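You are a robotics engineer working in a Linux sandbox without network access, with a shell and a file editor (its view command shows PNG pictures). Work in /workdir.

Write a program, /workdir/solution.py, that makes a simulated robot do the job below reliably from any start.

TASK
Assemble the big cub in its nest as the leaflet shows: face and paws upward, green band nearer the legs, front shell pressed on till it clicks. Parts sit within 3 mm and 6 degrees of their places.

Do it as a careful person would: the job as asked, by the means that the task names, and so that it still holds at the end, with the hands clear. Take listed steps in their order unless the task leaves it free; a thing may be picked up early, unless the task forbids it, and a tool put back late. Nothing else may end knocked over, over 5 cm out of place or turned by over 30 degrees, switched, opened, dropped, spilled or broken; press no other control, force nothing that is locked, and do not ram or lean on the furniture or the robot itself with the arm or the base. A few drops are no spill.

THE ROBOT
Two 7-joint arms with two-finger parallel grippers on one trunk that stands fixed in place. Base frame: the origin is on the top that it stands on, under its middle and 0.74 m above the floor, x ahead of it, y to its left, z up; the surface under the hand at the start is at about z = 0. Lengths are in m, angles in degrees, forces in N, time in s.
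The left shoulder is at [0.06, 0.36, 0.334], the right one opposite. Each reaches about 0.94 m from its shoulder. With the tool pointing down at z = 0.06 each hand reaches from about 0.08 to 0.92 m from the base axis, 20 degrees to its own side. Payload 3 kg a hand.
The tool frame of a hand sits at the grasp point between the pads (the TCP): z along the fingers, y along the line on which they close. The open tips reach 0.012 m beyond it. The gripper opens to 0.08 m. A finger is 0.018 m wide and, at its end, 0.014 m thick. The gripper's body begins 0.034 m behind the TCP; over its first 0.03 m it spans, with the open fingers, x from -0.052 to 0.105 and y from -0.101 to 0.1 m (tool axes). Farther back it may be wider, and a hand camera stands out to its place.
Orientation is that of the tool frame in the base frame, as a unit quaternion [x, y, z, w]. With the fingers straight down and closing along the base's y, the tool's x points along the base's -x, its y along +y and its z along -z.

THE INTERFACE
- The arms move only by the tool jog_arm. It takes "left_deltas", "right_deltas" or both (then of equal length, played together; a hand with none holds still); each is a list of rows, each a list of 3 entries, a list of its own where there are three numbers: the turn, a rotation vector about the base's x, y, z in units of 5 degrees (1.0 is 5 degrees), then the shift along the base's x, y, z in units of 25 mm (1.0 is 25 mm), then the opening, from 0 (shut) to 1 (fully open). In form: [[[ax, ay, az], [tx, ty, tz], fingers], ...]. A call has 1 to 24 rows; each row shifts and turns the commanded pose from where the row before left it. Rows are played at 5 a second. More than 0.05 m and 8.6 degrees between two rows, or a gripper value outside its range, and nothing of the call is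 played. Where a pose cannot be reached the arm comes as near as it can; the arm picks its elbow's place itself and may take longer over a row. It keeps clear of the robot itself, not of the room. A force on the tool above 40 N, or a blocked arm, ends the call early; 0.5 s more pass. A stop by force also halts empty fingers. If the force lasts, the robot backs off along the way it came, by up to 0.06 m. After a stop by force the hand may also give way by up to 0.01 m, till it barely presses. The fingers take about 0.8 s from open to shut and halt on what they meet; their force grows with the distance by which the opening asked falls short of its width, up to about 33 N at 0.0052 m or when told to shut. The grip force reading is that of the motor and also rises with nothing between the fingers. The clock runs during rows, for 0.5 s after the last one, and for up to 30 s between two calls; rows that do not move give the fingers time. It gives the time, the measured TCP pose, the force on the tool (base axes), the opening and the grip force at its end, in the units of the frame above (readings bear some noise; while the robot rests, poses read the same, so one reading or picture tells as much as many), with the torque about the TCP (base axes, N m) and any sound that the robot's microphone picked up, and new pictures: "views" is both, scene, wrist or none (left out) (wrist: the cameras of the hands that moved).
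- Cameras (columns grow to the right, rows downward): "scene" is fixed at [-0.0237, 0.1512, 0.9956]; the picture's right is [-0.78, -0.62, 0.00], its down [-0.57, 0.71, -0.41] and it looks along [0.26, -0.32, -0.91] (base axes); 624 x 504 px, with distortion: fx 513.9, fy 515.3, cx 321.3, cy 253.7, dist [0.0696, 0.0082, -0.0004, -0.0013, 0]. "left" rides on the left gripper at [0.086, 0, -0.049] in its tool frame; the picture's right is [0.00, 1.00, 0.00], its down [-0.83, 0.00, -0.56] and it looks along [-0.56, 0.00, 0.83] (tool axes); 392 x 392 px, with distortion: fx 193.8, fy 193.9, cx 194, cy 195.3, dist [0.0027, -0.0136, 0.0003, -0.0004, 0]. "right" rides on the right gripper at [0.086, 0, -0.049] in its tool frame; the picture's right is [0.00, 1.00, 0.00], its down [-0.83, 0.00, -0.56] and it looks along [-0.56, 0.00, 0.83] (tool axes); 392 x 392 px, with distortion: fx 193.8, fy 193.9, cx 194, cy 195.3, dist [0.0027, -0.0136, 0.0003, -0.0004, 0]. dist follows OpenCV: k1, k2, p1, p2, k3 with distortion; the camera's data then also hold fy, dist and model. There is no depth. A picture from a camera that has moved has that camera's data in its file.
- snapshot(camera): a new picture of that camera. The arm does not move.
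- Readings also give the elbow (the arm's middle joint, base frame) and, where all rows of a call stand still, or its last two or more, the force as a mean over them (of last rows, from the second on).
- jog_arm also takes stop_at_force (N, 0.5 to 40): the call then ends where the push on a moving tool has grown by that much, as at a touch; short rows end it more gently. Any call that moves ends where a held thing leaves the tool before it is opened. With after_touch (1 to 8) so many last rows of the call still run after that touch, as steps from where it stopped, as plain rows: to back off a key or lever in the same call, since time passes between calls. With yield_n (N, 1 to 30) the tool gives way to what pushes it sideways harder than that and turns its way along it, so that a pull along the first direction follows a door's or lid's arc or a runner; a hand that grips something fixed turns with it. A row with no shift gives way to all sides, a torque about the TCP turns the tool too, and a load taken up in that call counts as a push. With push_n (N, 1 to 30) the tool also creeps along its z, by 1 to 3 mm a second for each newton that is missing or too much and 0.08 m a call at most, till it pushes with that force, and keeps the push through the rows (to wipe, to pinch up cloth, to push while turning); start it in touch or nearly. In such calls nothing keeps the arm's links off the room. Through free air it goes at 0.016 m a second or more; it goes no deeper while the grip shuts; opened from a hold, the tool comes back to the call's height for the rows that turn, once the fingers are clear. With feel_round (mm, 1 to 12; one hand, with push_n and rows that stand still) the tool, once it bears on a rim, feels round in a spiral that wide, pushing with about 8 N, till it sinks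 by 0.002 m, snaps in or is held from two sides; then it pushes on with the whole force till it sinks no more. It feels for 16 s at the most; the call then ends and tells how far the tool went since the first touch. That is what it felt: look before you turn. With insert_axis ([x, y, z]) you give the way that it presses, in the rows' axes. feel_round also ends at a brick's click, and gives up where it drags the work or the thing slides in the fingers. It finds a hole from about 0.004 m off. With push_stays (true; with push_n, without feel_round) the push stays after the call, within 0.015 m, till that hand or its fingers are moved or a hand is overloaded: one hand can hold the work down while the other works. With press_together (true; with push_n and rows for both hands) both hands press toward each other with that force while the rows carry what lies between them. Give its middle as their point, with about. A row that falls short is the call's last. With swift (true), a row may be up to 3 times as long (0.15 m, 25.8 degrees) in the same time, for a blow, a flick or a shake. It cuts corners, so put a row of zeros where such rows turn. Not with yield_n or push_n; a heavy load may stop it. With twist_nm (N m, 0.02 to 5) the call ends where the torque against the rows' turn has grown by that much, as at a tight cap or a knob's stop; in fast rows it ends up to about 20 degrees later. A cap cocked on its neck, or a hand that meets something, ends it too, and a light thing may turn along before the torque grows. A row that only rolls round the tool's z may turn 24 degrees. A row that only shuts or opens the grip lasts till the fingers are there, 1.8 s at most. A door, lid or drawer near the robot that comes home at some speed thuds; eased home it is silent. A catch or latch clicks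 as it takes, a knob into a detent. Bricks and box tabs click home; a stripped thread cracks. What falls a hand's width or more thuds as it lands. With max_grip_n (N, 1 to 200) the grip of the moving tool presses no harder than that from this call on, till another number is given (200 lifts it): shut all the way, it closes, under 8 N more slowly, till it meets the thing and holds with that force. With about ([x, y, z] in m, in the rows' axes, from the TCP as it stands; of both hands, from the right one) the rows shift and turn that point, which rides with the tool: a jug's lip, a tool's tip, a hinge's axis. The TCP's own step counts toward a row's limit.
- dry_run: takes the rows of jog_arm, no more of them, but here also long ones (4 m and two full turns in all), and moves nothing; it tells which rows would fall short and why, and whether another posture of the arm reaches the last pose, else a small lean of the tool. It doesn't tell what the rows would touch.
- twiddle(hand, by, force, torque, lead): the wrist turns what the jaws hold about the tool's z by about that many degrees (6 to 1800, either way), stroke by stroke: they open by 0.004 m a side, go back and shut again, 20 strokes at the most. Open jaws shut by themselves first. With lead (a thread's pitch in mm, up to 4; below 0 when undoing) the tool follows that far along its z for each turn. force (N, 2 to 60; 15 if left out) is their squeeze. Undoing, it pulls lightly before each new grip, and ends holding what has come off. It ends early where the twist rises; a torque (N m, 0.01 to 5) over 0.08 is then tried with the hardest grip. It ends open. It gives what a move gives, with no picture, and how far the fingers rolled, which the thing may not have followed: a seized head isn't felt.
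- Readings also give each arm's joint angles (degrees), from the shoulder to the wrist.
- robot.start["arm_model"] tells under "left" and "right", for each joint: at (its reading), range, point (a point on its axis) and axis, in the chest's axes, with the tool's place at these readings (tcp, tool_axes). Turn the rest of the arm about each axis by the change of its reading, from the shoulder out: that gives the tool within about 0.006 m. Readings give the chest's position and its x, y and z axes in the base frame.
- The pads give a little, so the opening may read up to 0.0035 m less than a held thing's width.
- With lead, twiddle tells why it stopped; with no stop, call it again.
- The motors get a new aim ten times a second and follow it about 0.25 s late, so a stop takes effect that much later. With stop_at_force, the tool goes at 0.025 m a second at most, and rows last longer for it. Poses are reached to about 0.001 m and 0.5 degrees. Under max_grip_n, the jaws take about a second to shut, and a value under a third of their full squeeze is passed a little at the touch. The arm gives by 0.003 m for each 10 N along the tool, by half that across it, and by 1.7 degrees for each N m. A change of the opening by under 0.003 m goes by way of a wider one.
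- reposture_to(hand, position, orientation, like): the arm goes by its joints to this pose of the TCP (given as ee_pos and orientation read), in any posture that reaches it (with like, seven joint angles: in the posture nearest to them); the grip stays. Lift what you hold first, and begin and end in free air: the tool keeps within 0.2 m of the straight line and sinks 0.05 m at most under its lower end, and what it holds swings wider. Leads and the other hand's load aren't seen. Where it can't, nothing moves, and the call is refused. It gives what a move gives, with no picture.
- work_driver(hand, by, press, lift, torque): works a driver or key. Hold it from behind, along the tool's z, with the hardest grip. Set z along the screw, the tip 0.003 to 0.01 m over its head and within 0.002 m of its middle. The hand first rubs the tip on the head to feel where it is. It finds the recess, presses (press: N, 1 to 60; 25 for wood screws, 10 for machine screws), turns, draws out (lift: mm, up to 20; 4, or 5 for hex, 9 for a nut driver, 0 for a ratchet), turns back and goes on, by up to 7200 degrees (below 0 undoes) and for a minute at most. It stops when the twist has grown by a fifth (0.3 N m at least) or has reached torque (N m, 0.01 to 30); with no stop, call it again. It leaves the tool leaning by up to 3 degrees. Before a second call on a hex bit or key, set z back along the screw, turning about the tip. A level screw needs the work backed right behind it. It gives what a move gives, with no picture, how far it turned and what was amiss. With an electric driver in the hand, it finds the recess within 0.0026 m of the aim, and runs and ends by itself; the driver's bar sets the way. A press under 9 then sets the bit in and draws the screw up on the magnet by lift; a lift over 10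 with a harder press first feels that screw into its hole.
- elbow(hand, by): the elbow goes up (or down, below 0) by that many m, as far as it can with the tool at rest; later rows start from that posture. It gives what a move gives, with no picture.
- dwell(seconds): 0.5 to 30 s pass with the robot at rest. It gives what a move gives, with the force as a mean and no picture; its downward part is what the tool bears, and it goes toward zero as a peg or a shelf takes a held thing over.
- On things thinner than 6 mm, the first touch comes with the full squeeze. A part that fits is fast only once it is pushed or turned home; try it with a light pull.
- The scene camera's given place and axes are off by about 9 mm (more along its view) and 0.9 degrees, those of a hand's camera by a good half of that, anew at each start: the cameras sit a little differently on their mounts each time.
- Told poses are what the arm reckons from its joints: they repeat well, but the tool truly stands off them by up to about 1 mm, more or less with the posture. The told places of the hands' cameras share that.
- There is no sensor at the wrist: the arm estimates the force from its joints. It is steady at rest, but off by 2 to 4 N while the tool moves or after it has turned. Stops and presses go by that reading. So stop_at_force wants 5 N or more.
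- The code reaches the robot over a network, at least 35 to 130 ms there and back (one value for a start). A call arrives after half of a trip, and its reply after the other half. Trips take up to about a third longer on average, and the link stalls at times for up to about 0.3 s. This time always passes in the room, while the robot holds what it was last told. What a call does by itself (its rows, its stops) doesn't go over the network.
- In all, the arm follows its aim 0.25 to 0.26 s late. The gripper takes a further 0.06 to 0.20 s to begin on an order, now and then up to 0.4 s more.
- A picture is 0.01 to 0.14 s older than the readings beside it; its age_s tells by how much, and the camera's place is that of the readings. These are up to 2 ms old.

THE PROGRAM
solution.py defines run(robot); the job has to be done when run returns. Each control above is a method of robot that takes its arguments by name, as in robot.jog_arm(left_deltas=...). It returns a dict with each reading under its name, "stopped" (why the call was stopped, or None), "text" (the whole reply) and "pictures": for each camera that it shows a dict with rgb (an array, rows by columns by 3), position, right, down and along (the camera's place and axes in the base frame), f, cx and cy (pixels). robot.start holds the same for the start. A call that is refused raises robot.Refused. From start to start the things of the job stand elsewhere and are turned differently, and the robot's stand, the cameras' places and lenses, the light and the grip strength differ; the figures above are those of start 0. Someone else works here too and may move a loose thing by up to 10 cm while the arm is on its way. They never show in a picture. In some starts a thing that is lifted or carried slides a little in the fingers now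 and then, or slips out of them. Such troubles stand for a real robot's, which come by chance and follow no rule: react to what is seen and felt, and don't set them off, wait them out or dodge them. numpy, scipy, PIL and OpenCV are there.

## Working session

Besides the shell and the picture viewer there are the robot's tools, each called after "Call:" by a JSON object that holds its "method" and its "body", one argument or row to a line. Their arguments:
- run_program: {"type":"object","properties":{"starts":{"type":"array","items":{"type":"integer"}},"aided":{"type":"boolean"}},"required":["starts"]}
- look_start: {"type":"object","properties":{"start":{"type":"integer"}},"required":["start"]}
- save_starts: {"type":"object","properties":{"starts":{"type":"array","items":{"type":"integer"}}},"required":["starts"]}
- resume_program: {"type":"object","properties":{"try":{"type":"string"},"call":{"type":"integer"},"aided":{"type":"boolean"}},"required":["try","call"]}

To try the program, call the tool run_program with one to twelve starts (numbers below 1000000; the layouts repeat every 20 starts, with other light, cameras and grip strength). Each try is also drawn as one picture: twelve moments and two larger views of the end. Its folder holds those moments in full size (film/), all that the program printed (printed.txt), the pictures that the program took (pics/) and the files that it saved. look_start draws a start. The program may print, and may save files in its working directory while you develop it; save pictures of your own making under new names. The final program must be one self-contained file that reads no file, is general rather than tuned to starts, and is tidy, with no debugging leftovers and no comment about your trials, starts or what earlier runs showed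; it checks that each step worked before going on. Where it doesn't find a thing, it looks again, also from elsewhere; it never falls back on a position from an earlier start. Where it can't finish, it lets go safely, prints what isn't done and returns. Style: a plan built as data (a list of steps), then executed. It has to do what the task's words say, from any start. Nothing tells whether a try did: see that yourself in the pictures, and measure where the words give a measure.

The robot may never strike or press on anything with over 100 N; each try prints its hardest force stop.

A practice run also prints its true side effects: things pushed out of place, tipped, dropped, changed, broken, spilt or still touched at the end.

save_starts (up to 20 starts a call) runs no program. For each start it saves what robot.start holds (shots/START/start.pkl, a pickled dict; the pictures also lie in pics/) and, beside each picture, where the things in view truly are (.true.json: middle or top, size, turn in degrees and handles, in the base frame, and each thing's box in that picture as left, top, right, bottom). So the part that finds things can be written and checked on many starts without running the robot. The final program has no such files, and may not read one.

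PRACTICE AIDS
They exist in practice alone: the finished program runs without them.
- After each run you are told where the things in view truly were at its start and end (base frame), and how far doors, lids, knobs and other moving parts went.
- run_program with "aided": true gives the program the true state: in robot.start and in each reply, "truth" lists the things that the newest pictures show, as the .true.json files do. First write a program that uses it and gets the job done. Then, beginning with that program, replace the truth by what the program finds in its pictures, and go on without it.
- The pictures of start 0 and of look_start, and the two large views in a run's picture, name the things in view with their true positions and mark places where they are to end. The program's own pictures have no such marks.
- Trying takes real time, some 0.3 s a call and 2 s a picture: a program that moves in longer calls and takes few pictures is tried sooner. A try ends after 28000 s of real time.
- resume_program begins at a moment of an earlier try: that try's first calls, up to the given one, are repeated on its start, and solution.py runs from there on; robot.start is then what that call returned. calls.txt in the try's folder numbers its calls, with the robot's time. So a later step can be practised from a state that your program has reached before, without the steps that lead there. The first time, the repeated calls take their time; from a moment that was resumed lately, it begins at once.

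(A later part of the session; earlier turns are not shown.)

```bash
cd /workdir; cat dev/job.py
```

```text
from find import *


# ---------------------------------------------------------------- the job

SEATS = {"back shell": (BACK, np.eye(4)),  # in the leaflet's order, and in the back shell's frame
         **{name: (KINDS[name.split()[-1]], flat(x * MM, y * MM, yaw, 0.008)) for name, (x, y, yaw) in POSTS.items()},
         "front shell": (FRONT, shift(z=SHELL_RIM * MM))}
IN_POCKET = shift(z=POCKET_FLOOR * MM)

# Where a camera goes to look the table over: the hand, its eye and the point on the table that it looks at.
OUTLOOKS = [("left", (0.17, 0.12, 0.4), (0.31, 0.12)), ("right", (0.17, -0.1, 0.4), (0.31, -0.1)),
            ("right", (0.2, 0.16, 0.27), (0.1, 0.18)), ("left", (0.2, -0.14, 0.27), (0.1, -0.17)),
            ("right", (0.24, -0.17, 0.27), (0.35, -0.17)), ("left", (0.27, 0.27, 0.27), (0.35, 0.28)),
            ("right", (0.22, 0.02, 0.25), (0.3, 0.02)), ("left", (0.3, 0.36, 0.33), (0.35, 0.42)),
            ("right", (0.28, -0.33, 0.33), (0.3, -0.36)), ("right", (0.1, 0.14, 0.36), (-0.04, 0.14)),
            ("left", (0.1, -0.14, 0.36), (-0.04, -0.14))]
NEST_VIEWS = [(-0.08, 0.02, 0.17), (0.0, 0.1, 0.17), (0.02, -0.1, 0.17), (0.05, 0.0, 0.18), (-0.03, 0.0, 0.22),
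              (-0.06, -0.09, 0.2), (-0.06, 0.09, 0.2)]  # eyes, from the nest's middle
CUB_VIEWS = [(-0.03, 0.0, 0.17), (0.0, 0.07, 0.16), (0.0, -0.07, 0.16)]

GRIP_FORCE = 20  # N
HOVER = 0.035  # how far over a part the hand stops to look
CARRY = 0.026  # how far over its seat a part is brought
LEANS = range(-30, 51, 10)  # of a hand that takes a part; its camera goes down with the lower ones
SLIDES = [np.eye(4), *(m for k in (1, -1) for m in (shift(x=0.004 * k), shift(z=0.004 * k), turn("y", 12 * k)))]


class Grasp:
    """A way to hold a part. Frame is the tool's pose, and pinch where the pads meet it, both in the part's frame."""

    def __init__(self, hand, frame, pinch, width, cost, key):
        self.hand, self.frame, self.pinch, self.width, self.cost, self.key = hand, frame, pinch, width, cost, key
        self.opening = self.posture = None
        self.seats = False  # whether the part can go to its seat in this grasp

    def varied(self, **changes):
        other = copy.copy(self)
        vars(other).update(changes)
        return other


def tips_below(lean):
    """How far the fingertips reach below the TCP of a leaning hand."""
    return TIP * np.cos(np.radians(lean)) + 0.009 * abs(np.sin(np.radians(lean)))


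def grasps_of(part, holds, hands):
    """The ways to take a part from above, as it lies."""
    kind, into = part.kind, inv(part.place)
    for x, skew, cost in holds:
        middle = apply(part.place, (x * MM, 0, kind.bulk[2]))
        pinch = into @ flat(*middle[:2], yaw_of(part.place) + skew, middle[2])
        points = apply(inv(pinch), kind.shape.points)
        sides = points[np.abs(points[:, 0]) < 0.01, 1]
        pinch = pinch @ shift(y=(sides.min() + sides.max()) / 2)
        for about, lean in itertools.product((0, 180), LEANS):
            over = tips_below(lean) - TIP + kind.rise * (1 - np.cos(np.radians(lean)))
            frame = pinch @ flat(0, 0, about, over) @ turn("y", lean) @ shift(z=kind.rise) @ DOWN
            blind = 0 if kind in (BACK, FRONT) else about / 3
            yield from (Grasp(hand, frame, pinch, np.ptp(sides), cost + blind + abs(lean),
                              (hand.side, kind.name, x, skew, about, lean)) for hand in hands)


def poises(shape, grasp):
    """Poses in which a held part may be let go over the table, each with a cost: best is upright, with no fall."""
    for lean in range(-50, 81, 10):
        tool = turn("y", lean) @ DOWN
        place = tool @ inv(grasp.frame)
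        needs = (-apply(place, shape.sketch)[:, 2].min(), tips_below(lean) + 0.0013,
                 (HAND_BALLS[:, 3] + 0.006 - apply(tool, HAND_BALLS[:, :3])[:, 2]).max())
        tilt, fall = tilt_of(place), max(needs) - needs[0]
        yield shift(z=max(needs)) @ place, 2 * tilt + 8 * max(tilt - 22, 0) + 6000 * fall


class Job:
    def __init__(self, robot):
        self.room, readings = Room(), dict(robot.start)
        self.hands = {side: Hand(robot, side, readings, self.room) for side in ("left", "right")}
        self.hands["left"].other, self.hands["right"].other = self.hands["right"], self.hands["left"]
        self.nest = self.leaflet = None
        self.outlooks = []  # the first pictures of the table
        self.loose, self.fitted = [], {}  # the parts on the table, and those on their seats
        self.held = self.grasp = None
        self.last_seen = []  # where parts went missing
        self.trying, self.failures = None, collections.Counter()  # of grasps

    # -- what is where

    @property
    def clicked(self):
        return any("snap" in hand.heard for hand in self.hands.values())

    def scene(self, *without):
        """The shapes and poses of all that is known, the nest first, but for some parts."""
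        parts = [*self.fitted.values(), *self.loose, *([self.held] if self.held else [])]
        return [(NEST, self.nest), (LEAFLET, self.leaflet @ turn("y", LEAFLET_LEAN)),
                *(part.item for part in parts if part not in without)]

    def floor_at(self, point):
        return NEST_TOP * MM * (box_gap(apply(inv(self.nest), point * (1, 1, 0)), *NEST_BOX) < 0)

    def update_room(self):
        self.room.clouds = {part: apply(part.place, part.kind.shape.cloud) for part in [*self.loose, *self.fitted.values()]}

    def seat(self, name):
        """Where a part belongs. Limbs and the head share out any skew of the back shell in the nest."""
        if name == "back shell":
            return self.nest @ IN_POCKET
        skew = 0 if name == "front shell" else self.skew("back shell")
        return self.fitted["back shell"].place @ SEATS[name][1] @ turn("z", -skew / 2)

    def skew(self, name):
        return yaw_of(inv(self.seat(name)) @ self.fitted[name].place)

    def seated(self, name, part):
        error = inv(self.seat(name)) @ part.place
        return part.kind is SEATS[name][0] and np.linalg.norm(error[:3, 3]) < 0.0028 and tilt_of(error) < 7 and \
            abs(yaw_of(error)) < 14

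    def sight_nest(self, look):
        """Moves the nest, with all that is in it, to where this picture shows it: each arm reckons a little off."""
        items = [(NEST, self.nest), *(part.item for part in self.fitted.values())]
        whole = Shape([(apply(inv(self.nest) @ m, s.points) / MM, s.faces, s.paint) for s, m in items])
        others = self.scene(*self.fitted.values())[1:]
        fit = best_fit(0.7, (Fit(look, whole, self.nest, spreads(mm, mm, mm * 0.7, 0.1, 0.1, 0.5), others, reach)
                             for mm, reach in ((1.5, 5), (4, 14))))
        if fit.match > 0.45:
            step = level(fit.place, fit.place[2, 3]) @ inv(self.nest)
            self.nest = step @ self.nest
            for part in self.fitted.values():
                part.place = step @ part.place
        return fit.match > 0.45

    def notice(self, look):
        """Brings the list of loose parts up to date with a picture, and gives those that it shows."""
        finder = Finder(look, self.scene(*self.loose), self.floor_at, self.loose)
        seen = finder.parts()
        for old in list(self.loose):
            same = [part for part in seen if np.linalg.norm(part.bulk - old.bulk) < 0.02]
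            if same and old.doubt < 0.8 * same[0].doubt and np.linalg.norm(same[0].bulk - old.bulk) < 0.004:
                seen.remove(same[0])
            elif same or look.read_at(cv2.erode(finder.bare.astype(np.uint8), np.ones((5, 5))), old.bulk):
                self.loose.remove(old)
                self.last_seen += [] if same else [old.bulk]
        self.loose += seen
        self.update_room()
        return seen

    def missing(self):
        wanted = collections.Counter(kind for name, (kind, _) in SEATS.items() if name not in self.fitted)
        return wanted - collections.Counter(part.kind for part in self.loose)

    def search(self):
        """Looks from ever more places till every part is accounted for."""
        near = [(side, (x + dx, y, 0.24), (x, y)) for x, y, _ in self.last_seen[-1:] for dx in (-0.04, 0.06)
                for side in sorted(self.hands, key=lambda s: self.hands[s].parked)]
        for side, eye, target in near + OUTLOOKS:
            if not self.missing():
                break
            with contextlib.suppress(Trouble):
                self.notice(self.hands[side].gaze(eye, (*target, 0)))
        self.last_seen = []

    # -- the first steps

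    def draw_back(self):
        for hand in self.hands.values():
            if hand.tool[0, 3] > 0.32:
                hand.glide(shift(-0.02, 0, 0.03) @ hand.aim)
                hand.glide(shift(0.3, hand.aim[1, 3], 0.42) @ DOWN, step=0.025)
        if any(hand.tool[0, 3] > 0.32 for hand in self.hands.values()):
            raise Trouble("the hands did not come back from the leaflet")

    def find_fixtures(self):
        self.outlooks = []
        for side, eye, target in OUTLOOKS:
            with contextlib.suppress(Trouble):
                self.outlooks.append(self.hands[side].gaze(eye, (*target, 0), opening=0))
                nest = find_nest(self.outlooks[-1])
                self.nest = self.nest if nest is None else level(nest)
            if len(self.outlooks) > 1 and self.nest is not None and self.set_fixtures():
                return
        raise Trouble("found no nest or no leaflet")

    def set_fixtures(self):
        self.leaflet = find_leaflet(self.outlooks)
        if self.leaflet is not None:
            self.room.set_leaflet(self.leaflet @ shift(-0.003), 0.215)
            self.room.boxes["nest"] = (self.nest, *NEST_BOX)
            self.room.boxes["nest's lugs"] = (self.nest, (-0.013, -0.098, -1), (0.013, 0.098, 0.007))
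        return self.leaflet is not None

    def calibrate_camera(self, side):
        hand, sightings, middle = self.hands[side], [], self.nest[:3, 3]
        for offset in NEST_VIEWS:
            with contextlib.suppress(Trouble):
                look = hand.gaze(middle + offset, middle + (0.03, 0, 0), opening=FULL_OPENING)
                place = find_nest(look)
                sightings += [] if place is None else [(look, place)]
            if len(sightings) == 4:
                self.nest = calibrate(hand, sightings)
                return
        raise Trouble(f"the {side} camera did not see the nest from enough sides")

    def find_parts(self):
        if not self.set_fixtures():
            raise Trouble("found no leaflet")
        for look in self.outlooks:
            self.notice(look)
        self.search()
        if self.missing():
            print("not found yet:", ", ".join(kind.name for kind in self.missing()))
        self.room.boxes.pop("parts not seen yet", None)

    # -- choosing grasps

    def usable(self, grasps, place, height, without=(), spare=0.0):
        """Those grasps that can come down from a height to a part at this place, with opening, posture and cost."""
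        gap, no_load, found = self.room.survey(without), np.zeros((0, 3)), []
        for hand in self.hands.values():
            chains, clear = [], []
            for grasp in (g for g in grasps if g.hand is hand):
                chain = np.array([shift(z=h) @ place @ grasp.frame for h in (height, 0)])
                for play, cost in ((0.014, 0), (0.009, 15), (0.005, 40)):
                    opening = min(grasp.width + play, FULL_OPENING)
                    if hand.tool_slack(gap, chain, opening, no_load, spare).min() > 0:
                        clear.append(grasp.varied(opening=opening, cost=grasp.cost + cost))
                        chains.append(chain)
                        break
            found += [grasp.varied(posture=posture, cost=grasp.cost + cost) for grasp, posture, cost
                      in zip(clear, *hand.postures_for(chains) if chains else ((), ())) if np.isfinite(cost)]
        return found

    def cheapest(self, grasps, *visits):
        """The best of some grasps that is usable for all these visits, as for the last; None if there is none."""
        grasps = [grasp.varied(cost=grasp.cost + 70 * self.failures[grasp.key]) for grasp in grasps]
        grasps, found = sorted(grasps, key=lambda g: g.cost), []
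        for first in range(0, len(grasps), 16):
            batch = grasps[first:first + 16]
            if any(grasp.cost < batch[0].cost + 50 * len(visits) for grasp in found):
                break
            for visit in visits:
                batch = self.usable(batch, *visit)
            found += batch
        return min(found, key=lambda g: g.cost, default=None)

    def direct_grasp(self, part, name):
        """The best grasp that takes a part to its seat."""
        grasps = [grasp.varied(seats=True) for grasp in grasps_of(part, part.kind.holds, self.hands.values())
                  if grasp.frame[2, 2] < -0.6 and abs(grasp.frame[2, 1]) < 0.15 and self.failures[grasp.key] < 3]
        return self.cheapest(grasps, (self.seat(name), CARRY), (part.place, HOVER, [part]))

    def any_grasp(self, part):
        """The best grasp to take a part elsewhere, and to turn it upright if it is not."""
        grasps = [grasp.varied(cost=grasp.cost + min(cost for _, cost in poises(part.kind.shape, grasp)))
                  for grasp in grasps_of(part, part.kind.any_holds, self.hands.values())]
        return self.cheapest(grasps, (part.place, HOVER, [part]))

    def choose(self, name):
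        """The loose part for a seat and the grasp to take it by."""
        kind = SEATS[name][0]
        for way in (lambda part: self.direct_grasp(part, name), self.any_grasp):
            options = [(part, grasp) for part in self.loose if part.kind is kind and (grasp := way(part))]
            if options:
                return min(options, key=lambda option: option[1].cost)
        raise Trouble(f"found no {kind.name} that a hand can take")

    # -- taking a part

    def hover(self, part, grasp):
        """Goes over a part and gives a picture of it."""
        hand, self.trying = grasp.hand, grasp.key
        hand.other.park()
        hand.glide(opening=grasp.opening)
        hand.travel(shift(z=HOVER) @ part.place @ grasp.frame, grasp.posture)
        hand.glide(opening=grasp.width + 0.03, rest=1)
        return hand.look()

    def grip(self, part, grasp):
        """Goes down round a part and shuts the fingers on it."""
        hand, kind, aim = grasp.hand, part.kind, part.place @ grasp.frame
        if hand.glide(shift(z=0.02) @ aim, opening=grasp.opening) or hand.glide(aim, step=0.004, stop_at_force=8):
            raise Trouble(f"the fingers met something on their way to the {kind.name}")
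        look = hand.look()
        fit = Fit(look, kind.shape, part.place, spreads(2, 2, 0.5, 1, 1, 3), self.scene(part), 6, grasp.pinch)
        if grasp.seats and (fit.match < 0.45 or not alike(part, fit.place, 0.004, 8)):
            raise Trouble(f"the {kind.name} is not between the fingers")
< truncated 12 characters >.place = fit.place if fit.match > 0.45 else part.place
        aside = (inv(look.tool) @ part.place @ grasp.pinch)[1, 3]
        if abs(aside) > 0.4 * MM:
            hand.glide(hand.aim @ shift(y=aside), rest=1)
        hand.glide(opening=0, max_grip_n=GRIP_FORCE, rest=2)
        grasp.frame = inv(part.place) @ hand.tool
        grasp.frame = grasp.frame @ shift(y=(inv(grasp.frame) @ grasp.pinch)[1, 3])
        swings = [grasp.pinch @ turn("z", a) @ inv(grasp.pinch) for a in ((0,) if grasp.seats else (0, -30, 30))]
        hand.load = apply(inv(grasp.frame) @ np.array(swings), kind.shape.sketch).reshape(-1, 3)
        self.unlist(part)
        self.held, self.grasp = part, grasp
        self.check_grip()

    def unlist(self, part):
        self.loose = [other for other in self.loose if other is not part]
        self.fitted = {name: other for name, other in self.fitted.items() if other is not part}
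        self.update_room()

    def fetch(self, name):
        before, grasp = self.choose(name)
        self.notice(self.hover(before, grasp))
        part = min(self.loose, key=lambda p: np.linalg.norm(p.bulk - before.bulk), default=None)
        if part is None or part.kind is not before.kind or not alike(part, before.place, 0.012, 15):
            self.trying = None
            raise Trouble(f"the {before.kind.name} is not as it was last seen")
        self.grip(part, grasp)
        grasp.hand.glide(shift(z=HOVER) @ grasp.hand.aim, step=0.008, rest=1)
        self.check_grip()
        if grasp.seats:
            self.gauge(grasp.hand.look(), settling=True)

    def gripping(self):
        opening, width = self.grasp.hand.read("opening"), self.grasp.width
        return (width - 0.005 if self.grasp.seats else 0.003) < opening < width + 0.003

    def check_grip(self):
        if not self.gripping():
            raise Trouble(f"the {self.held.kind.name} is not in the fingers")

    def gauge(self, look, settling=False):
        """Measures where the held part is, and takes note if it has shifted in the fingers."""
        self.check_grip()
        part, grasp, others = self.held, self.grasp, self.scene(self.held)
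        shape, pinch, guess = part.kind.shape, grasp.pinch, look.tool @ inv(grasp.frame)
        loosely = spreads(1, 0.2, 1, part.kind.roll, 2, 0.5 + part.kind.roll / 8)
        fit = Fit(look, shape, guess, loosely if settling else spreads(0.4, 0.1, 0.4, 0.3, 1, 0.2), others,
                  4 if settling else 2.5, pinch)
        if fit.match < 0.75:
            slid = best_fit(0.85, (Fit(look, shape, guess @ pinch @ slide @ inv(pinch), loosely * (3, 1, 3, 1, 3, 1),
                                       others, 6, pinch) for slide in SLIDES))
            fit, settling = (slid, True) if slid.match > fit.match + 0.15 else (fit, settling)
        if fit.match < 0.35:
            grasp.seats = False
            raise Trouble(f"cannot see how the {part.kind.name} sits in the fingers")
        part.place = fit.place
        if settling:
            grasp.frame = inv(fit.place) @ look.tool
            grasp.hand.load = apply(inv(grasp.frame), shape.sketch)

    # -- putting it in

    def sight_seat(self, name, look):
        if not self.sight_nest(look):
            raise Trouble("cannot see the nest")
        if name != "back shell":
            shell = self.fitted["back shell"]
            fit = Fit(look, BACK.shape, shell.place, spreads(0.5, 0.5, 0.1, 0.1, 0.1, 0.7), self.scene(shell), 3)
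            shell.place = level(fit.place, self.seat("back shell")[2, 3]) if fit.match > 0.4 else shell.place
        return self.seat(name)

    def deliver(self, name):
        part, grasp, hand = self.held, self.grasp, self.grasp.hand
        fits = grasp.seats and part.kind is SEATS[name][0] and self.failures[grasp.key] < 3
        reach = fits and self.cheapest([grasp], (self.seat(name), CARRY, (), -0.0015))
        if not reach:
            return self.set_aside()
        self.trying = grasp.key
        hand.travel(shift(z=CARRY) @ self.seat(name) @ grasp.frame, reach.posture)
        hand.glide(rest=1)
        for height in (0.016, 0.009, 0.009):
            look = hand.look()
            self.gauge(look)
            seat = self.sight_seat(name, look)
            if hand.glide(seat @ shift(z=height) @ inv(part.place) @ hand.aim, step=0.004, rest=2, stop_at_force=10):
                raise Trouble(f"the {part.kind.name} did not get to its seat")
        self.lower(0.009, press=name == "front shell")
        if not self.clicked:
            self.gauge(hand.look(), settling=True)
            if not alike(part, seat, 0.0035, 10):
                raise Trouble(f"the {part.kind.name} does not go down onto its seat")
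        self.fitted[name], part.place = part, seat
        self.verify(self.release(reach.opening))
        if name not in self.fitted:
            raise Trouble(f"the {name} did not stay on its seat")

    def lower(self, depth, press=False):
        """Lowers the held part till it bears, or presses it home."""
        hand = self.grasp.hand
        top, idle = hand.aim, hand.read("ft_force")[2]
        for down in depth + np.r_[-5, -2, 0:12 if press else 2] * MM:
            hand.glide(shift(z=-down) @ top, step=0.004, rest=2)
            if not self.clicked:
                self.check_grip()
            if hand.read("ft_force")[2] - idle > (4 if not press else 8 if self.clicked else 25):
                break

    def release(self, opening):
        """Lets go, rises, and gives a picture from there."""
        hand = self.grasp.hand
        hand.glide(opening=opening, rest=2)
        hand.load, self.held, self.grasp = hand.load[:0], None, None
        hand.glide(shift(z=HOVER) @ hand.aim, step=0.008)
        hand.glide(opening=opening + 0.03, rest=1)
        return hand.look()

    def inspect(self, look):
        """Measures in a picture how the parts put in so far lie, and tells of each that shows whether it is seated."""
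        verdicts = {}
        self.sight_nest(look)
        for name in [name for name in SEATS if name in self.fitted]:
            part, others = self.fitted[name], self.scene(self.fitted[name])
            spread = spreads(0.7, 0.7, 0.3, 0.5, 0.5, 2) if part.kind is BACK else spreads(0.7, 0.7, 1, 2, 2, 3)
            fit = best_fit(0.7, (Fit(look, part.kind.shape, part.place @ turn("z", yaw), spread, others, 5)
                                 for yaw in (0, 5, -5, 10, -10)))
            if fit.seen > 60:
                verdicts[name] = fit.match > 0.5 and self.seated(name, Part(part.kind, fit.place))
                if verdicts[name]:
                    part.place = level(fit.place, self.seat(name)[2, 3]) if part.kind is BACK else fit.place
        self.update_room()
        return verdicts

    def verify(self, look=None):
        """Checks the parts put in so far, from more sides if in doubt, and strikes off those that are not seated."""
        doubts = {name for name in self.fitted if name != "back shell" or len(self.fitted) == 1}
        if look is not None:
            doubts &= {name for name, seated in self.inspect(look).items() if not seated}
        hand, middle = min(self.hands.values(), key=lambda hand: hand.parked), self.nest[:3, 3]
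        for offset in CUB_VIEWS:
            if doubts:
                with contextlib.suppress(Trouble):
                    verdicts = self.inspect(hand.gaze(middle + offset, middle + (0.02, 0, 0.02), opening=FULL_OPENING))
                    doubts -= {name for name, seated in verdicts.items() if seated}
        for name in doubts:
            print(f"the {name} is off its seat")
            if not self.clicked:
                self.last_seen.append(self.fitted[name].bulk)
                self.unlist(self.fitted[name])

    def set_aside(self):
        """Puts the held part down on a free patch of the table, as nearly upright as the hand can turn it."""
        grasp, hand, kind = self.grasp, self.grasp.hand, self.held.kind
        spots = np.mgrid[0.16:self.leaflet[0, 3] - 0.06:0.03, -0.27:0.28:0.03, 0:1].reshape(3, -1).T
        free = np.minimum.reduce([box_gap(apply(inv(self.nest), spots), *NEST_BOX) - 0.02,
                                  np.linalg.norm(np.abs(spots) - (0.06, 0.36, 0), axis=1) - 0.18,
                                  self.leaflet[0, 3] - spots[:, 0] - 0.05,
                                  *(np.linalg.norm(spots - p.bulk, axis=1) - 0.035 for p in self.loose)])
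        costs = 4000 * np.maximum(0.06 - free, 0) + 100 * np.linalg.norm(spots - self.held.bulk, axis=1)
        offers = []
        for place, cost in poises(kind.shape, grasp):
            tool = shift(*-apply(place, kind.bulk)[:2]) @ place @ grasp.frame
            offers += [grasp.varied(frame=flat(*spots[k, :2], yaw) @ tool, key=None,
                                    cost=cost + costs[k] + hand.rng.uniform(0, 30))
                       for k in np.argsort(costs)[:10] for yaw in range(0, 360, 45)]
        reach = self.cheapest(offers, (np.eye(4), HOVER))
        if reach is None:
            raise Trouble(f"found no room to put the {kind.name} down")
        hand.travel(shift(z=HOVER) @ reach.frame, reach.posture)
        self.check_grip()
        if not hand.glide(shift(z=0.009) @ reach.frame, step=0.004, rest=2, stop_at_force=8):
            self.lower(0.008)
        self.last_seen.append(hand.tool[:3, 3])
        self.notice(self.release(hand.read("opening") + 0.014))

    def fit(self, name):
        """Puts a part on its seat, after any earlier one that has come off again."""
        for _ in range(2 * len(SEATS)):
            empty = [seat for seat in list(SEATS)[:list(SEATS).index(name) + 1] if seat not in self.fitted]
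            if not empty:
                return
            if self.held is not None:
                self.deliver(empty[0])
                continue
            self.search()
            part = next((part for part in self.loose if self.seated(empty[0], part)), None)
            if part is None:
                self.fetch(empty[0])
            else:
                self.unlist(part)
                self.fitted[empty[0]] = part
        raise Trouble(f"the {name} is still not in")

    def straighten(self, name):
        """Turns a part on its seat till it points the right way."""
        part = self.fitted[name]
        grasps = [grasp.varied(seats=True) for grasp in grasps_of(part, part.kind.holds, self.hands.values())]
        grasp = self.cheapest(grasps, (part.place, HOVER, [part]))
        if grasp and self.inspect(self.hover(part, grasp)).get(name) and abs(self.skew(name)) > 1.5:
            self.grip(part, grasp)
            self.fitted[name] = part
            step = part.place @ turn("z", -self.skew(name)) @ inv(part.place)
            grasp.hand.glide(step @ grasp.hand.aim, step=0.001, rest=2, stop_at_force=10)
            part.place = step @ part.place
            self.verify(self.release(grasp.opening))

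    def true_up(self):
        self.verify()
        for name in SEATS:
            for _ in range(2):
                if name in self.fitted and name != "front shell" and abs(self.skew(name)) > (2.5 if name == "back shell" else 3):
                    print(f"the {name} is turned by {self.skew(name):.1f} degrees")
                    self.straighten(name)

    def press_home(self):
        """If the front shell has not clicked yet: presses on it with the fingertips."""
        self.fit("front shell")
        if self.clicked:
            return
        top, hand = self.fitted["front shell"].place @ shift(z=0.0172 + TIP), min(self.hands.values(), key=lambda h: h.parked)
        hand.glide(opening=0, rest=2)
        hand.go([shift(z=0.02) @ top @ turn("z", yaw) @ DOWN for yaw in range(0, 360, 45)])
        hand.glide(shift(z=-0.014) @ hand.aim, step=0.004, rest=2, stop_at_force=10)
        start, idle = hand.aim, hand.read("ft_force")[2]
        for down in np.r_[2:21:2] * MM:
            if not self.clicked and hand.read("ft_force")[2] - idle < 25:
                hand.glide(shift(z=-down) @ start, step=0.004, rest=2)
        hand.glide(shift(z=HOVER) @ start, step=0.008)
        if not self.clicked:
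            self.loose.append(self.fitted.pop("front shell"))
            self.fetch("front shell")
            self.set_aside()
            self.verify()
            raise Trouble("the front shell did not click")

    def stand_clear(self):
        for hand in self.hands.values():
            hand.park()

    def recover(self):
        """After trouble: finds out whether a part is still held, and brings the hands up."""
        self.failures.update([self.trying] if self.trying else [])
        self.trying = None
        for hand in self.hands.values():
            hand.aim = hand.tool
        if self.held is not None:
            hand = self.grasp.hand
            hand.glide(rest=4)
            if self.held in self.fitted.values():
                self.verify(self.release(self.grasp.opening))
            elif not self.gripping():
                self.last_seen.append(hand.tool[:3, 3])
                self.notice(self.release(max(hand.read("opening") + 0.005, 0.02)))
        for hand in self.hands.values():
            if hand.aim[2, 3] < 0.06:
                hand.glide(shift(z=HOVER) @ hand.aim, step=0.008)

    def give_up(self):
        """Puts down what is held, and draws the hands back."""
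        for action in (Job.set_aside, Job.set_aside, Job.let_go, Job.stand_clear):
            if self.held is not None or action is Job.stand_clear:
                with contextlib.suppress(Trouble):
                    action(self)

    def let_go(self):
        hand = self.grasp.hand
        hand.glide(shift(z=0.02 - hand.tool[2, 3]) @ hand.tool, step=0.008, stop_at_force=6)
        self.release(hand.read("opening") + 0.01)


def alike(part, place, distance, degrees):
    return (np.linalg.norm(part.bulk - apply(place, part.kind.bulk)) < distance
            and angle_of(inv(place) @ part.place) < degrees)


PLAN = [(Job.draw_back,), (Job.find_fixtures,), (Job.calibrate_camera, "right"), (Job.calibrate_camera, "left"),
        (Job.find_parts,), (Job.fit, "back shell"), (Job.true_up,), (Job.fit, "left leg"), (Job.fit, "right leg"),
        (Job.fit, "left arm"), (Job.fit, "right arm"), (Job.fit, "head"), (Job.true_up,), (Job.fit, "front shell"),
        (Job.press_home,), (Job.true_up,), (Job.stand_clear,)]
TRIES = 6


def run(robot):
    job = Job(robot)
    for number, (action, *arguments) in enumerate(PLAN):
        for _ in range(TRIES):
            try:
                action(job, *arguments)
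                break
            except Trouble as trouble:
                print(trouble)
                with contextlib.suppress(Trouble):
                    job.recover()
        else:
            job.give_up()
            print("not done:", ", ".join(" ".join([a.__name__.replace("_", " "), *rest]) for a, *rest in PLAN[number:]))
            return
    print("the cub is assembled")
```

```bash
cd /workdir; cat dev/dbg.py dev/show.sh dev/view.py dev/off.py; ls runs | tail -20; ls runs/022_start5; ls dev
```

```text
import pickle,builtins,time,traceback,sys
np.set_printoptions(suppress=True,linewidth=170)
def fmt(X): return f"{(X[:3,3]*1000).round(1)} {Rotation.from_matrix(X[:3,:3]).as_euler('ZYX',degrees=True).round(1)}"
OUT=None; LOG=[]; CUR={}; SUMMARY=[]
def dbg(*a):
    builtins.print(f"{CUR['job'].hands['left'].readings['time']:6.1f} c{CUR.get('n',0)}",*a,file=OUT,flush=True)
def print(*a,**k):
    dbg('##',*a); SUMMARY.append(' '.join(map(str,a))[:110])
def _wrap(cls,name,before=None,after=None):
    f=getattr(cls,name)
    def g(self,*a,**k):
        if before: before(self,*a,**k)
        r=f(self,*a,**k)
        if after: after(self,r,*a,**k)
        return r
    g.__name__=f.__name__; setattr(cls,name,g)
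def _caller(): 
    return [f.name for f in traceback.extract_stack() if f.name not in('g','_caller','<lambda>','_fit','_look','_call','_call2','<genexpr>','best_fit')]
def _look(h,k):
    j=CUR['job']; p=dict(h.readings['pictures'][h.side])
    p.update(tag='/'.join(_caller()[-2:]),side=h.side,opening=float(h.read('opening')),H=h.correction.copy(),truth=h.readings.get('truth'),nest=j.nest,leaflet=j.leaflet,
      fitted={n:x.place for n,x in j.fitted.items()},held=(j.held.kind.name,j.grasp.frame) if j.held else None,loose=[(x.kind.name,x.place) for x in j.loose],call=CUR.get('n',0))
    LOG.append(p); k.number=len(LOG)-1; dbg('look',len(LOG)-1,p['tag'],h.side)
    for t in p['truth'] or ():
        if 'cub' in t['name'] and 'leaflet' not in t['name'] and 'nest' not in t['name'] or 'shell' in t['name']:
            if t['tilt']>15 and not (j.held and np.linalg.norm(np.array(t['centre'])-h.tool[:3,3])<0.04): dbg('   TILTED',t['name'],t['centre'],t['yaw'],t['tilt'])
    if p['truth'] and j.held:
        dbg('   truth',[(t['centre'],t['yaw'],t['tilt']) for t in p['truth'] if j.held.kind.name in t['name'] and np.linalg.norm(np.array(t['centre'])-h.tool[:3,3])<0.06])
def _fit(f,r,look,shape,guess,*a,**k):
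    who=_caller()[-1]
    if who not in('refine','sight_nest','find_nest',): dbg('   fit',who,([n for n,x in KINDS.items() if x.shape is shape]+['nest'])[0],fmt(f.place),'moved',fmt(inv(guess)@f.place),f'm {f.match:.2f} seen {f.seen:.0f}')
def _call(h,r,control,**k):
    CUR['n']=CUR.get('n',0)+1
    if control!='snapshot': dbg('      ',control[:3],h.side[0],_caller()[-2],fmt(h.tool@DOWN),'F',h.read('ft_force'),'op',h.read('opening'),h.posture.round().astype(int) if control[0]=='r' else '',r.get('stopped') or '',r.get('heard') or '')
    if r.get('heard') and r['heard']!='snap': SUMMARY.append('heard '+str(r['heard']))
_wrap(Hand,'look',after=_look); _wrap(Fit,'__init__',after=_fit); _wrap(Hand,'call',after=_call)
_wrap(Job,'__init__',after=lambda j,r,robot:CUR.update(job=j))
_wrap(Job,'notice',after=lambda j,r,look:dbg('   notice',getattr(look,'number',0),[(p.kind.name,fmt(p.place),float(round(p.doubt*1000,1))) for p in r],'missing',[k.name for k in j.missing()]))
_wrap(Job,'choose',after=lambda j,r,name:dbg('=== choose',name,fmt(r[0].place),r[1].key,round(r[1].cost),round(r[1].opening,4),'' if r[1].seats else 'ASIDE'))
_wrap(Job,'gauge',after=lambda j,r,*a,**k:dbg('   grasp',fmt(j.grasp.frame@DOWN),'part',fmt(j.held.place)))
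_wrap(Job,'set_aside',before=lambda j:print('set aside',j.held.kind.name,f'{tilt_of(j.held.place):.0f}'))
_wrap(Job,'calibrate_camera',after=lambda j,r,side:dbg('=== cal',side,fmt(j.hands[side].correction),'nest',fmt(j.nest)))
_run=run
def run(robot):
    global OUT
    OUT=open('out.txt','w'); t=time.process_time()
    try: _run(robot)
    except Exception: builtins.print(traceback.format_exc()[-900:])
    finally: pickle.dump(LOG,open('log.pkl','wb'))
    j=CUR['job']
    SUMMARY.append('yaws '+' '.join(f"{yaw_of(inv(j.nest@IN_POCKET@SEATS[n][1])@p.place):.0f}" for n,p in j.fitted.items()))
    for n,p in j.fitted.items(): dbg('final',n,fmt(inv(j.nest@IN_POCKET@SEATS[n][1])@p.place))
    builtins.print(' | '.join(SUMMARY)[-900:],f'cpu {time.process_time()-t:.0f}')
_oc=Hand.call
def _call2(h,control,**k):
    try: return _oc(h,control,**k)
    except Trouble:
        CUR['n']=CUR.get('n',0)+1
        if 'like' in k: dbg('REFUSED',h.side,h.posture.round().astype(int).tolist(),np.round(k['like']).astype(int).tolist(),h.other.posture.round().astype(int).tolist())
        raise
Hand.call=_call2
#!/bin/bash
# show.sh RUN from to [all]
f=/workdir/runs/$1/out.txt
if [ "$4" = all ]; then awk -v a=$2 -v b=$3 '$1>=a && $1<=b' $f | sed 's/  */ /g' | cut -c1-${5:-170}
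else awk -v a=$2 -v b=$3 '$1>=a && $1<=b' $f | grep -v "^ *[0-9.]* c[0-9]*  *\(rep\|jog\) " | sed 's/  */ /g' | cut -c1-${5:-170}; fi
# python3 view.py RUN n1 n2 ...  -> /tmp/v.png : crops round the TCP with the outline of the held part as believed
from off import *
import sys
def overlay(k,items,centre,r,size=420,draw=True):
    view=inv(k.eye); c=apply(view,centre); uv=k.project(c); h=r*k.focal[0]/c[2]; s=size/(2*h)
    M=np.array([[-s,0,size/2+s*uv[0]],[0,-s,size/2+s*uv[1]]])
    im=cv2.warpAffine(np.clip(k.rgb[:,:,::-1],0,255).astype(np.uint8),M,(size,size),flags=cv2.INTER_CUBIC)
    if items and draw:
        its=[(sh,view@m) for sh,m in [*items,*k.fingers]]
        for i in range(len(items)):
            try: e=Drawing(k,its,k.window(apply(its[i][1],its[i][0].points),8),3).outline([i],1.5)
            except Exception as ex: continue
            for p,a,b in zip(k.project(e['place']),e['inner'],e['outer']):
                q=M@np.r_[p,1]; cv2.circle(im,(int(round(q[0])),int(round(q[1]))),1,(0,0,255) if TRUST[a,b]>0 else (255,0,0),-1)
    return im
def items_of(k):
    p=k.p; it=[]
    if p['held']: it.append((KINDS[p['held'][0]].shape,k.tool@inv(p['held'][1])))
    for n,m in p['fitted'].items(): it.append((KINDS[n.split()[-1] if n.split()[-1] in KINDS else n].shape,m))
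    it+=[(KINDS[n].shape,m) for n,m in p['loose']]
    return it
def getlook(run,n,L=None):
    L=L or pickle.load(open(f'/workdir/runs/{run}/log.pkl','rb')); p=L[n]
    h=FH(); h.op=p['opening']; h.correction=p['H']
    first=[q for q in L if q['side']==p['side']][0]; h.op=first['opening']; Look(first,h); h.op=p['opening']
    k=Look(p,h); k.p=p; return k
if __name__=='__main__':
    from sheet import sheet
    run=sys.argv[1]; L=pickle.load(open(f'/workdir/runs/{run}/log.pkl','rb')); ims=[]
    for a in sys.argv[2:]:
        raw=a.endswith('r'); wide=a.endswith('w'); n=int(a.rstrip('rw')); k=getlook(run,n,L)
        im=overlay(k,items_of(k),apply(k.tool,(0,0,0.012)),0.12 if wide else 0.055,draw=not (raw or wide))
        cv2.putText(im,f"{n} {k.p['tag']}",(4,14),0,0.45,(0,255,255),1); ims.append(im)
    sheet(ims,min(len(ims),3),'/tmp/v.png')
# offline helpers
from find import *
import pickle,glob,time
np.set_printoptions(suppress=True,linewidth=170)
def fmt(X): return f"{(X[:3,3]*1000).round(1)} {Rotation.from_matrix(X[:3,:3]).as_euler('ZYX',degrees=True).round(1)}"
class FH:
    def __init__(s): s.correction=np.eye(4); s.balance=None; s.op=0
    def read(s,n): return s.op
def looks(f,hands=None):
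    hands=hands or {'left':FH(),'right':FH()}; out=[]
    for p in pickle.load(open(f,'rb')):
        h=hands[p['side']]; h.op=p['opening']
        if 'H' in p: h.correction=p['H']
        k=Look(p,h); k.p=p; out.append(k)
    return out
TR=pickle.load(open('/workdir/dev/truth.pkl','rb'))
OFFS={'arm':0.0212,'leg':0.0212,'head':0.025,'back shell':0,'front shell':0}
def true_parts(things):
    out=[]
    for t in things:
        kind=t['name'].replace('big cub ','')
        if kind in OFFS: out.append((kind,flat(*t['centre'][:2],t['yaw']+90)@shift(-OFFS[kind]),t))
    return out
def nearest(part,things):
    tp=true_parts(things); d=[np.linalg.norm(apply(m,KINDS[k].bulk)[:2]-part.bulk[:2]) for k,m,_ in tp]; i=int(np.argmin(d))
    return tp[i][0],d[i],wrap(yaw_of(part.place)-yaw_of(tp[i][1]))
017_start1
017_start2
017_start3
017_start4
017_start5
018_start11
018_start5
018_start6
018_start7
018_start8
018_start9
019_start8
020_start9
021_start9
022_start0
022_start2
022_start4
022_start5
022_start7
022_start8
calls.txt
film
film.png
log.pkl
out.txt
pics
printed.txt
solution.py
H6.npy
H6.pkl
base.py
bot1.py
dbg.py
e1.py
e10.py
e11.py
e12.py
e13.py
e14.py
e15.py
e2.py
e3.py
e4.py
e5.py
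e6.py
e7.py
e8.py
e9.py
f3.py
find.py
fit.json
fit2.py
fitshape.py
geo.py
hands.py
job.py
job_v1.py
job_v2.py
kin.py
lay.pkl
m1.py
m2.py
m3.py
m4.py
mk.sh
mkd.sh
mklay.py
obs.pkl
off.py
room.py
see.py
see0.py
shapes.py
shapes0.py
sheet.py
show.sh
slides.py
t1.py
t10.py
t11.py
t12.py
t13.py
t14.py
t2.py
t3.py
t4.py
t5.py
t6.py
t7.py
t8.py
t9.py
top.py
truth.pkl
view.py
vis.py
```

```bash
cd /workdir/dev; grep -n "look 2[3-9]\|look 30" ../runs/022_start5/out.txt | head; cat ../runs/022_start5/printed.txt | cut -c1-1200; python3 view.py 022_start5 24 25 26 26r 27 29
```

```text
182: 189.4 c123 look 23 fetch/hover right
186: 193.8 c126 look 24 fetch/grip right
190: 197.9 c129 look 25 fit/fetch right
197: 204.3 c133 look 26 fit/deliver right
210: 208.9 c135 look 27 fit/deliver right
223: 212.9 c137 look 28 fit/deliver right
239: 221.2 c141 look 29 fit/deliver right
253: 228.1 c145 look 30 deliver/release right
the back shell is not as it was last seen | the fingers met something on their way to the leg | the left leg is off its seat | the left leg did not stay on its seat | the leg did not get to its seat | the leg did not get to its seat | the leg did not get to its seat | set aside leg 10 | the leg did not get to its seat | set aside leg 2 | not done: fit left leg, fit right leg, fit left arm, fit right arm, fit head, true up, fit front shell, press  | yaws -0 cpu 91
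```

View /tmp/v.png

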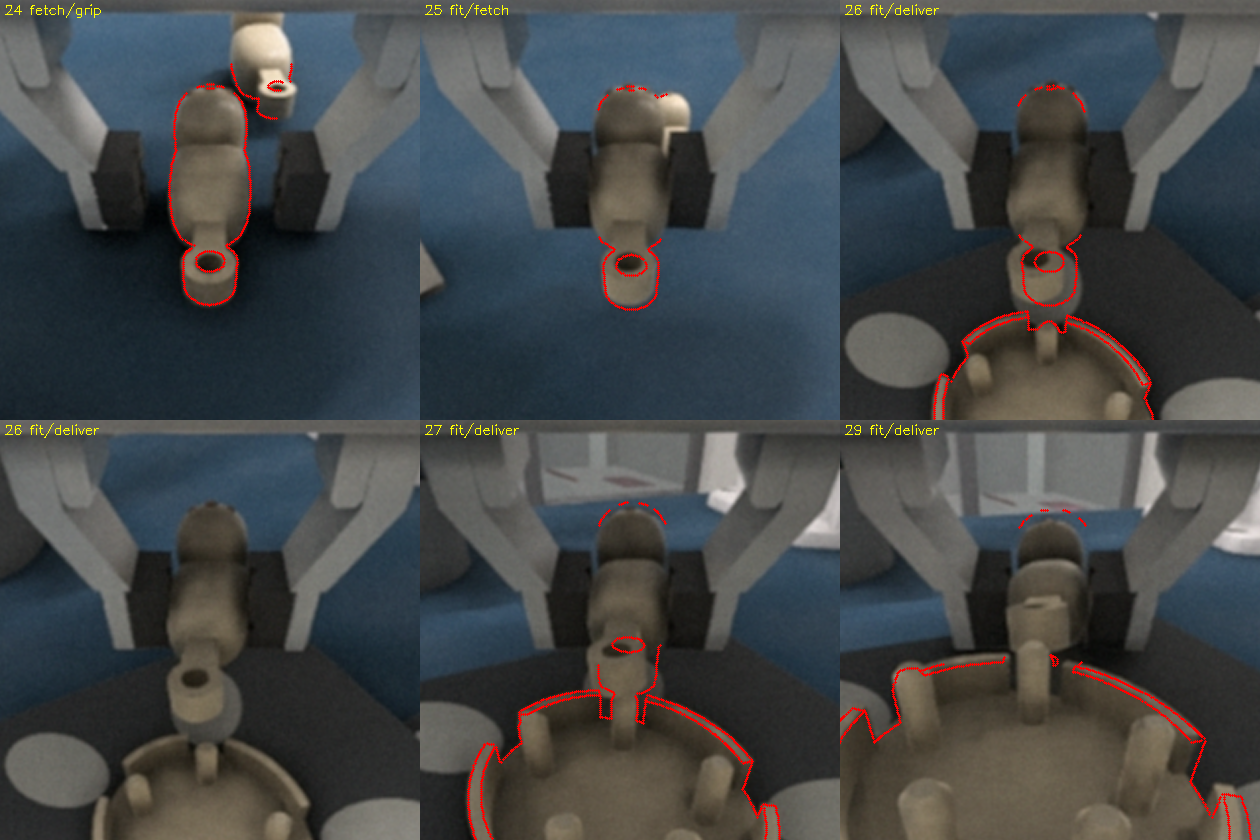

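```bash
cd /workdir/dev; cat slides.py; for s in 7 8 4; do echo "--- $s"; grep "##\|===\|TILTED" ../runs/022_start$s/out.txt | sed 's/  */ /g' | cut -c1-170 | awk '!/TILTED/ || !seen[$4 $5 $6 $NF]++' | head -70; done
```

```text
# in-hand truth per carry: prints carries in which the part moved in the tool frame
from off import *
import sys
for run in sys.argv[1:]:
  for f in sorted(glob.glob(f'../runs/{run}*/log.pkl')):
    L=pickle.load(open(f,'rb')); seq=[]; out=[]
    for n,p in enumerate(L+[dict(held=None)]):
        if not p['held']:
            if seq:
                v=np.array([s[1] for s in seq]); d=v-v[0]; d[:,3]=wrap(d[:,3])
                if np.abs(d[:,:3]).max()>1.7 or np.abs(d[:,3:]).max()>2.5: out.append(f"  {kind} "+' '.join(f"{n}:{np.round(x).astype(int)}".replace('  ',' ') for n,x in seq))
            seq=[]; continue
        kind=p['held'][0]; axes=np.stack([p['right'],p['down'],p['along']],1); T=pose(axes,p['position'])@inv(MOUNT)@DOWN
        c=[t for t in p['truth'] or () if kind in t['name'] and np.linalg.norm(np.array(t['centre'])-T[:3,3])<0.025]
        if c: t=c[0]; seq.append((n,np.r_[apply(inv(T),t['centre'])*1000,wrap(t['yaw']+90-yaw_of(T)),t['tilt']-tilt_of(T)]))
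    print(f.split('/')[2]); print('\n'.join(out),end='\n' if out else '')
--- 7
 71.1 c47 === choose back shell [258.9 248.6 0.1] [158.8 -0.1 -0.3] ('right', 'back shell', -2, 0, 0, 0) 6 0.0638 
 149.2 c89 === choose left leg [ 406.2 -171.9 0. ] [-140.4 0. 0. ] ('right', 'leg', 30, 0, 0, 0) 7 0.0337 
 200.8 c120 === choose right leg [ 212.3 -103. 0. ] [14.9 0. 0. ] ('left', 'leg', 30, 0, 0, 0) 7 0.0337 
 226.2 c132 ## the leg is not in the fingers
 232.6 c137 TILTED big cub leg [0.22, -0.057, 0.008] 101.0 99
 232.6 c137 === choose right leg [195.6 -65.1 10.9] [48.3 -3.2 95.9] ('left', 'leg', 30, 90, 0, -30) 110 0.0678 ASIDE
 255.6 c145 ## the fingers met something on their way to the leg
 257.3 c146 === choose right leg [195.9 -63.8 7.9] [ 47.5 -7.3 100.1] ('right', 'leg', 30, 90, 0, -30) 128 0.0678 ASIDE
 279.7 c160 ## the leg is not in the fingers
 286.1 c165 === choose right leg [205.7 -3.1 7.9] [-80.7 -6.2 98.5] ('left', 'leg', 30, -40, 0, 50) 524 0.0428 ASIDE
 314.0 c178 ## set aside leg 104
 315.2 c180 ## the robot refused reposture_to: it found no way there; nothing moved
 317.1 c181 ## set aside leg 104
 347.3 c197 === choose right leg [201.5 -84.1 7.9] [-95.3 -7.1 -99.7] ('left', 'leg', 30, 90, 0, 50) 133 0.0678 ASIDE
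 365.3 c206 ## set aside leg 102
 370.6 c208 ## the left arm left its route: stopped (left hand): the held thing left the tool; the commanded pose is now the measured one
 376.9 c213 === choose right leg [170.3 -88.5 9.3] [124.9 -5.7 -98.4] ('right', 'leg', 30, 90, 180, -10) 372 0.0678 ASIDE
 385.1 c216 ## found no clear route for the arm
 385.1 c216 ## not done: fit right leg, fit left arm, fit right arm, fit head, true up, fit front shell, press home, true up, stand clear
--- 8
 68.8 c48 === choose back shell [258.7 141. 0.1] [30.5 -0. 0. ] ('right', 'back shell', -2, 0, 0, 0) 6 0.0638 
 131.8 c83 === choose left leg [ 195.8 -145.5 -0. ] [-23.7 -0. -0. ] ('left', 'leg', 30, 0, 0, 0) 7 0.0337 
 180.3 c114 === choose right leg [ 417.1 -255.3 -0. ] [-138. -0. -0.] ('right', 'leg', 30, 0, 0, -10) 24 0.0337 
 231.2 c146 === choose left arm [ 270.1 -285.2 -0. ] [-18.5 0. -0. ] ('left', 'arm', 30, 0, 0, 0) 17 0.0308 
 287.4 c180 === choose right arm [ 102.6 -213.9 -0. ] [-108.1 0. -0. ] ('left', 'arm', 20, 0, 0, -30) 101 0.0307 ASIDE
 300.7 c186 ## the arm is not as it was last seen
 303.9 c187 === choose right arm [ 85.7 -267.6 18.5] [ 70.4 1.4 -175.5] ('left', 'arm', 43, 0, 180, -30) 736 0.0308 ASIDE
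 314.3 c196 ## set aside arm 176
 314.3 c196 ## found no clear route for the arm
 319.4 c198 ## set aside arm 176
 343.0 c213 TILTED big cub arm [0.284, -0.218, 0.007] 46.0 172
 354.1 c220 === choose right arm [ 270.5 -202.8 18.4] [-43.9 0.9 178.5] ('right', 'arm', 43, 0, 180, -30) 715 0.0307 ASIDE
 377.7 c233 ## set aside arm 178
 398.2 c247 === choose right arm [ 315.6 -282.8 -0.2] [124.8 -0.4 -0.3] ('left', 'arm', 30, 0, 0, 0) 7 0.0308 
 448.6 c279 === choose head [187.5 33.4 -0. ] [-114.1 -0.1 0.1] ('left', 'head', 33, 0, 0, 0) 42 0.0612 
 502.9 c311 === choose front shell [354.8 161.6 -0.2] [-19.1 0.4 -0.1] ('left', 'front shell', -3, 0, 0, 0) 3 0.0637 
 563.5 c350 ## the back shell is turned by 5.6 degrees
 577.9 c358 ## the back shell is turned by 5.6 degrees
 587.4 c362 ## the left leg is turned by -5.7 degrees
 615.1 c376 ## the right leg is turned by -5.3 degrees
 638.5 c389 ## the left arm is turned by -4.1 degrees
 663.9 c402 ## the head is turned by -4.4 degrees
 702.5 c419 ## the cub is assembled
--- 4
 65.5 c46 === choose back shell [153.3 161.5 0.1] [ 8.2 -0. 0.1] ('right', 'back shell', -2, 0, 0, 10) 41 0.0638 
 88.0 c54 ## the back shell is not as it was last seen
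 92.9 c55 === choose back shell [115.2 76.7 -0.2] [16. -0.2 0.2] ('right', 'back shell', -2, 0, 0, 20) 74 0.0638 
 106.6 c65 ## the back shell is not in the fingers
 112.5 c70 === choose back shell [112.2 71.5 0.4] [16.3 -0.3 -0.1] ('left', 'back shell', -2, 0, 180, -20) 60 0.0638 
 168.1 c104 === choose left leg [ 216.6 -126. -0. ] [ 0.7 -0. 0. ] ('left', 'leg', 30, 0, 0, 0) 5 0.0337 
 214.2 c133 === choose right leg [ 326. -133.3 -0.3] [154.6 -0. -0.2] ('left', 'leg', 30, 0, 0, 0) 3 0.0337 
 252.8 c161 === choose left arm [ 162.1 -184.1 -1.6] [116.5 -1.8 -1.6] ('left', 'arm', 30, 0, 0, 0) 13 0.0308 
 301.4 c191 === choose right arm [336.8 -71. -0.3] [156.4 -0.8 -0.3] ('left', 'arm', 2, 0, 0, 10) 102 0.0249 ASIDE
 325.0 c202 ## set aside arm 2
 339.0 c213 === choose right arm [ 271.1 -200.8 -0.1] [137. -0.7 -0.2] ('left', 'arm', 30, 0, 0, 0) 3 0.0308 
 379.8 c243 === choose head [121.4 35.8 -0.1] [-114.3 -0.1 0. ] ('left', 'head', 33, -20, 0, -10) 130 0.0673 ASIDE
 400.0 c254 ## set aside head 0
 420.6 c267 === choose head [ 158.2 -160.9 -0.4] [19.4 0.1 0.1] ('left', 'head', 33, 0, 0, 0) 2 0.0612 
 470.1 c299 === choose front shell [317.8 200.5 -0. ] [-23.7 0.4 0.2] ('right', 'front shell', -3, 0, 0, 0) 7 0.0637 
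 532.9 c340 ## the cub is assembled
```

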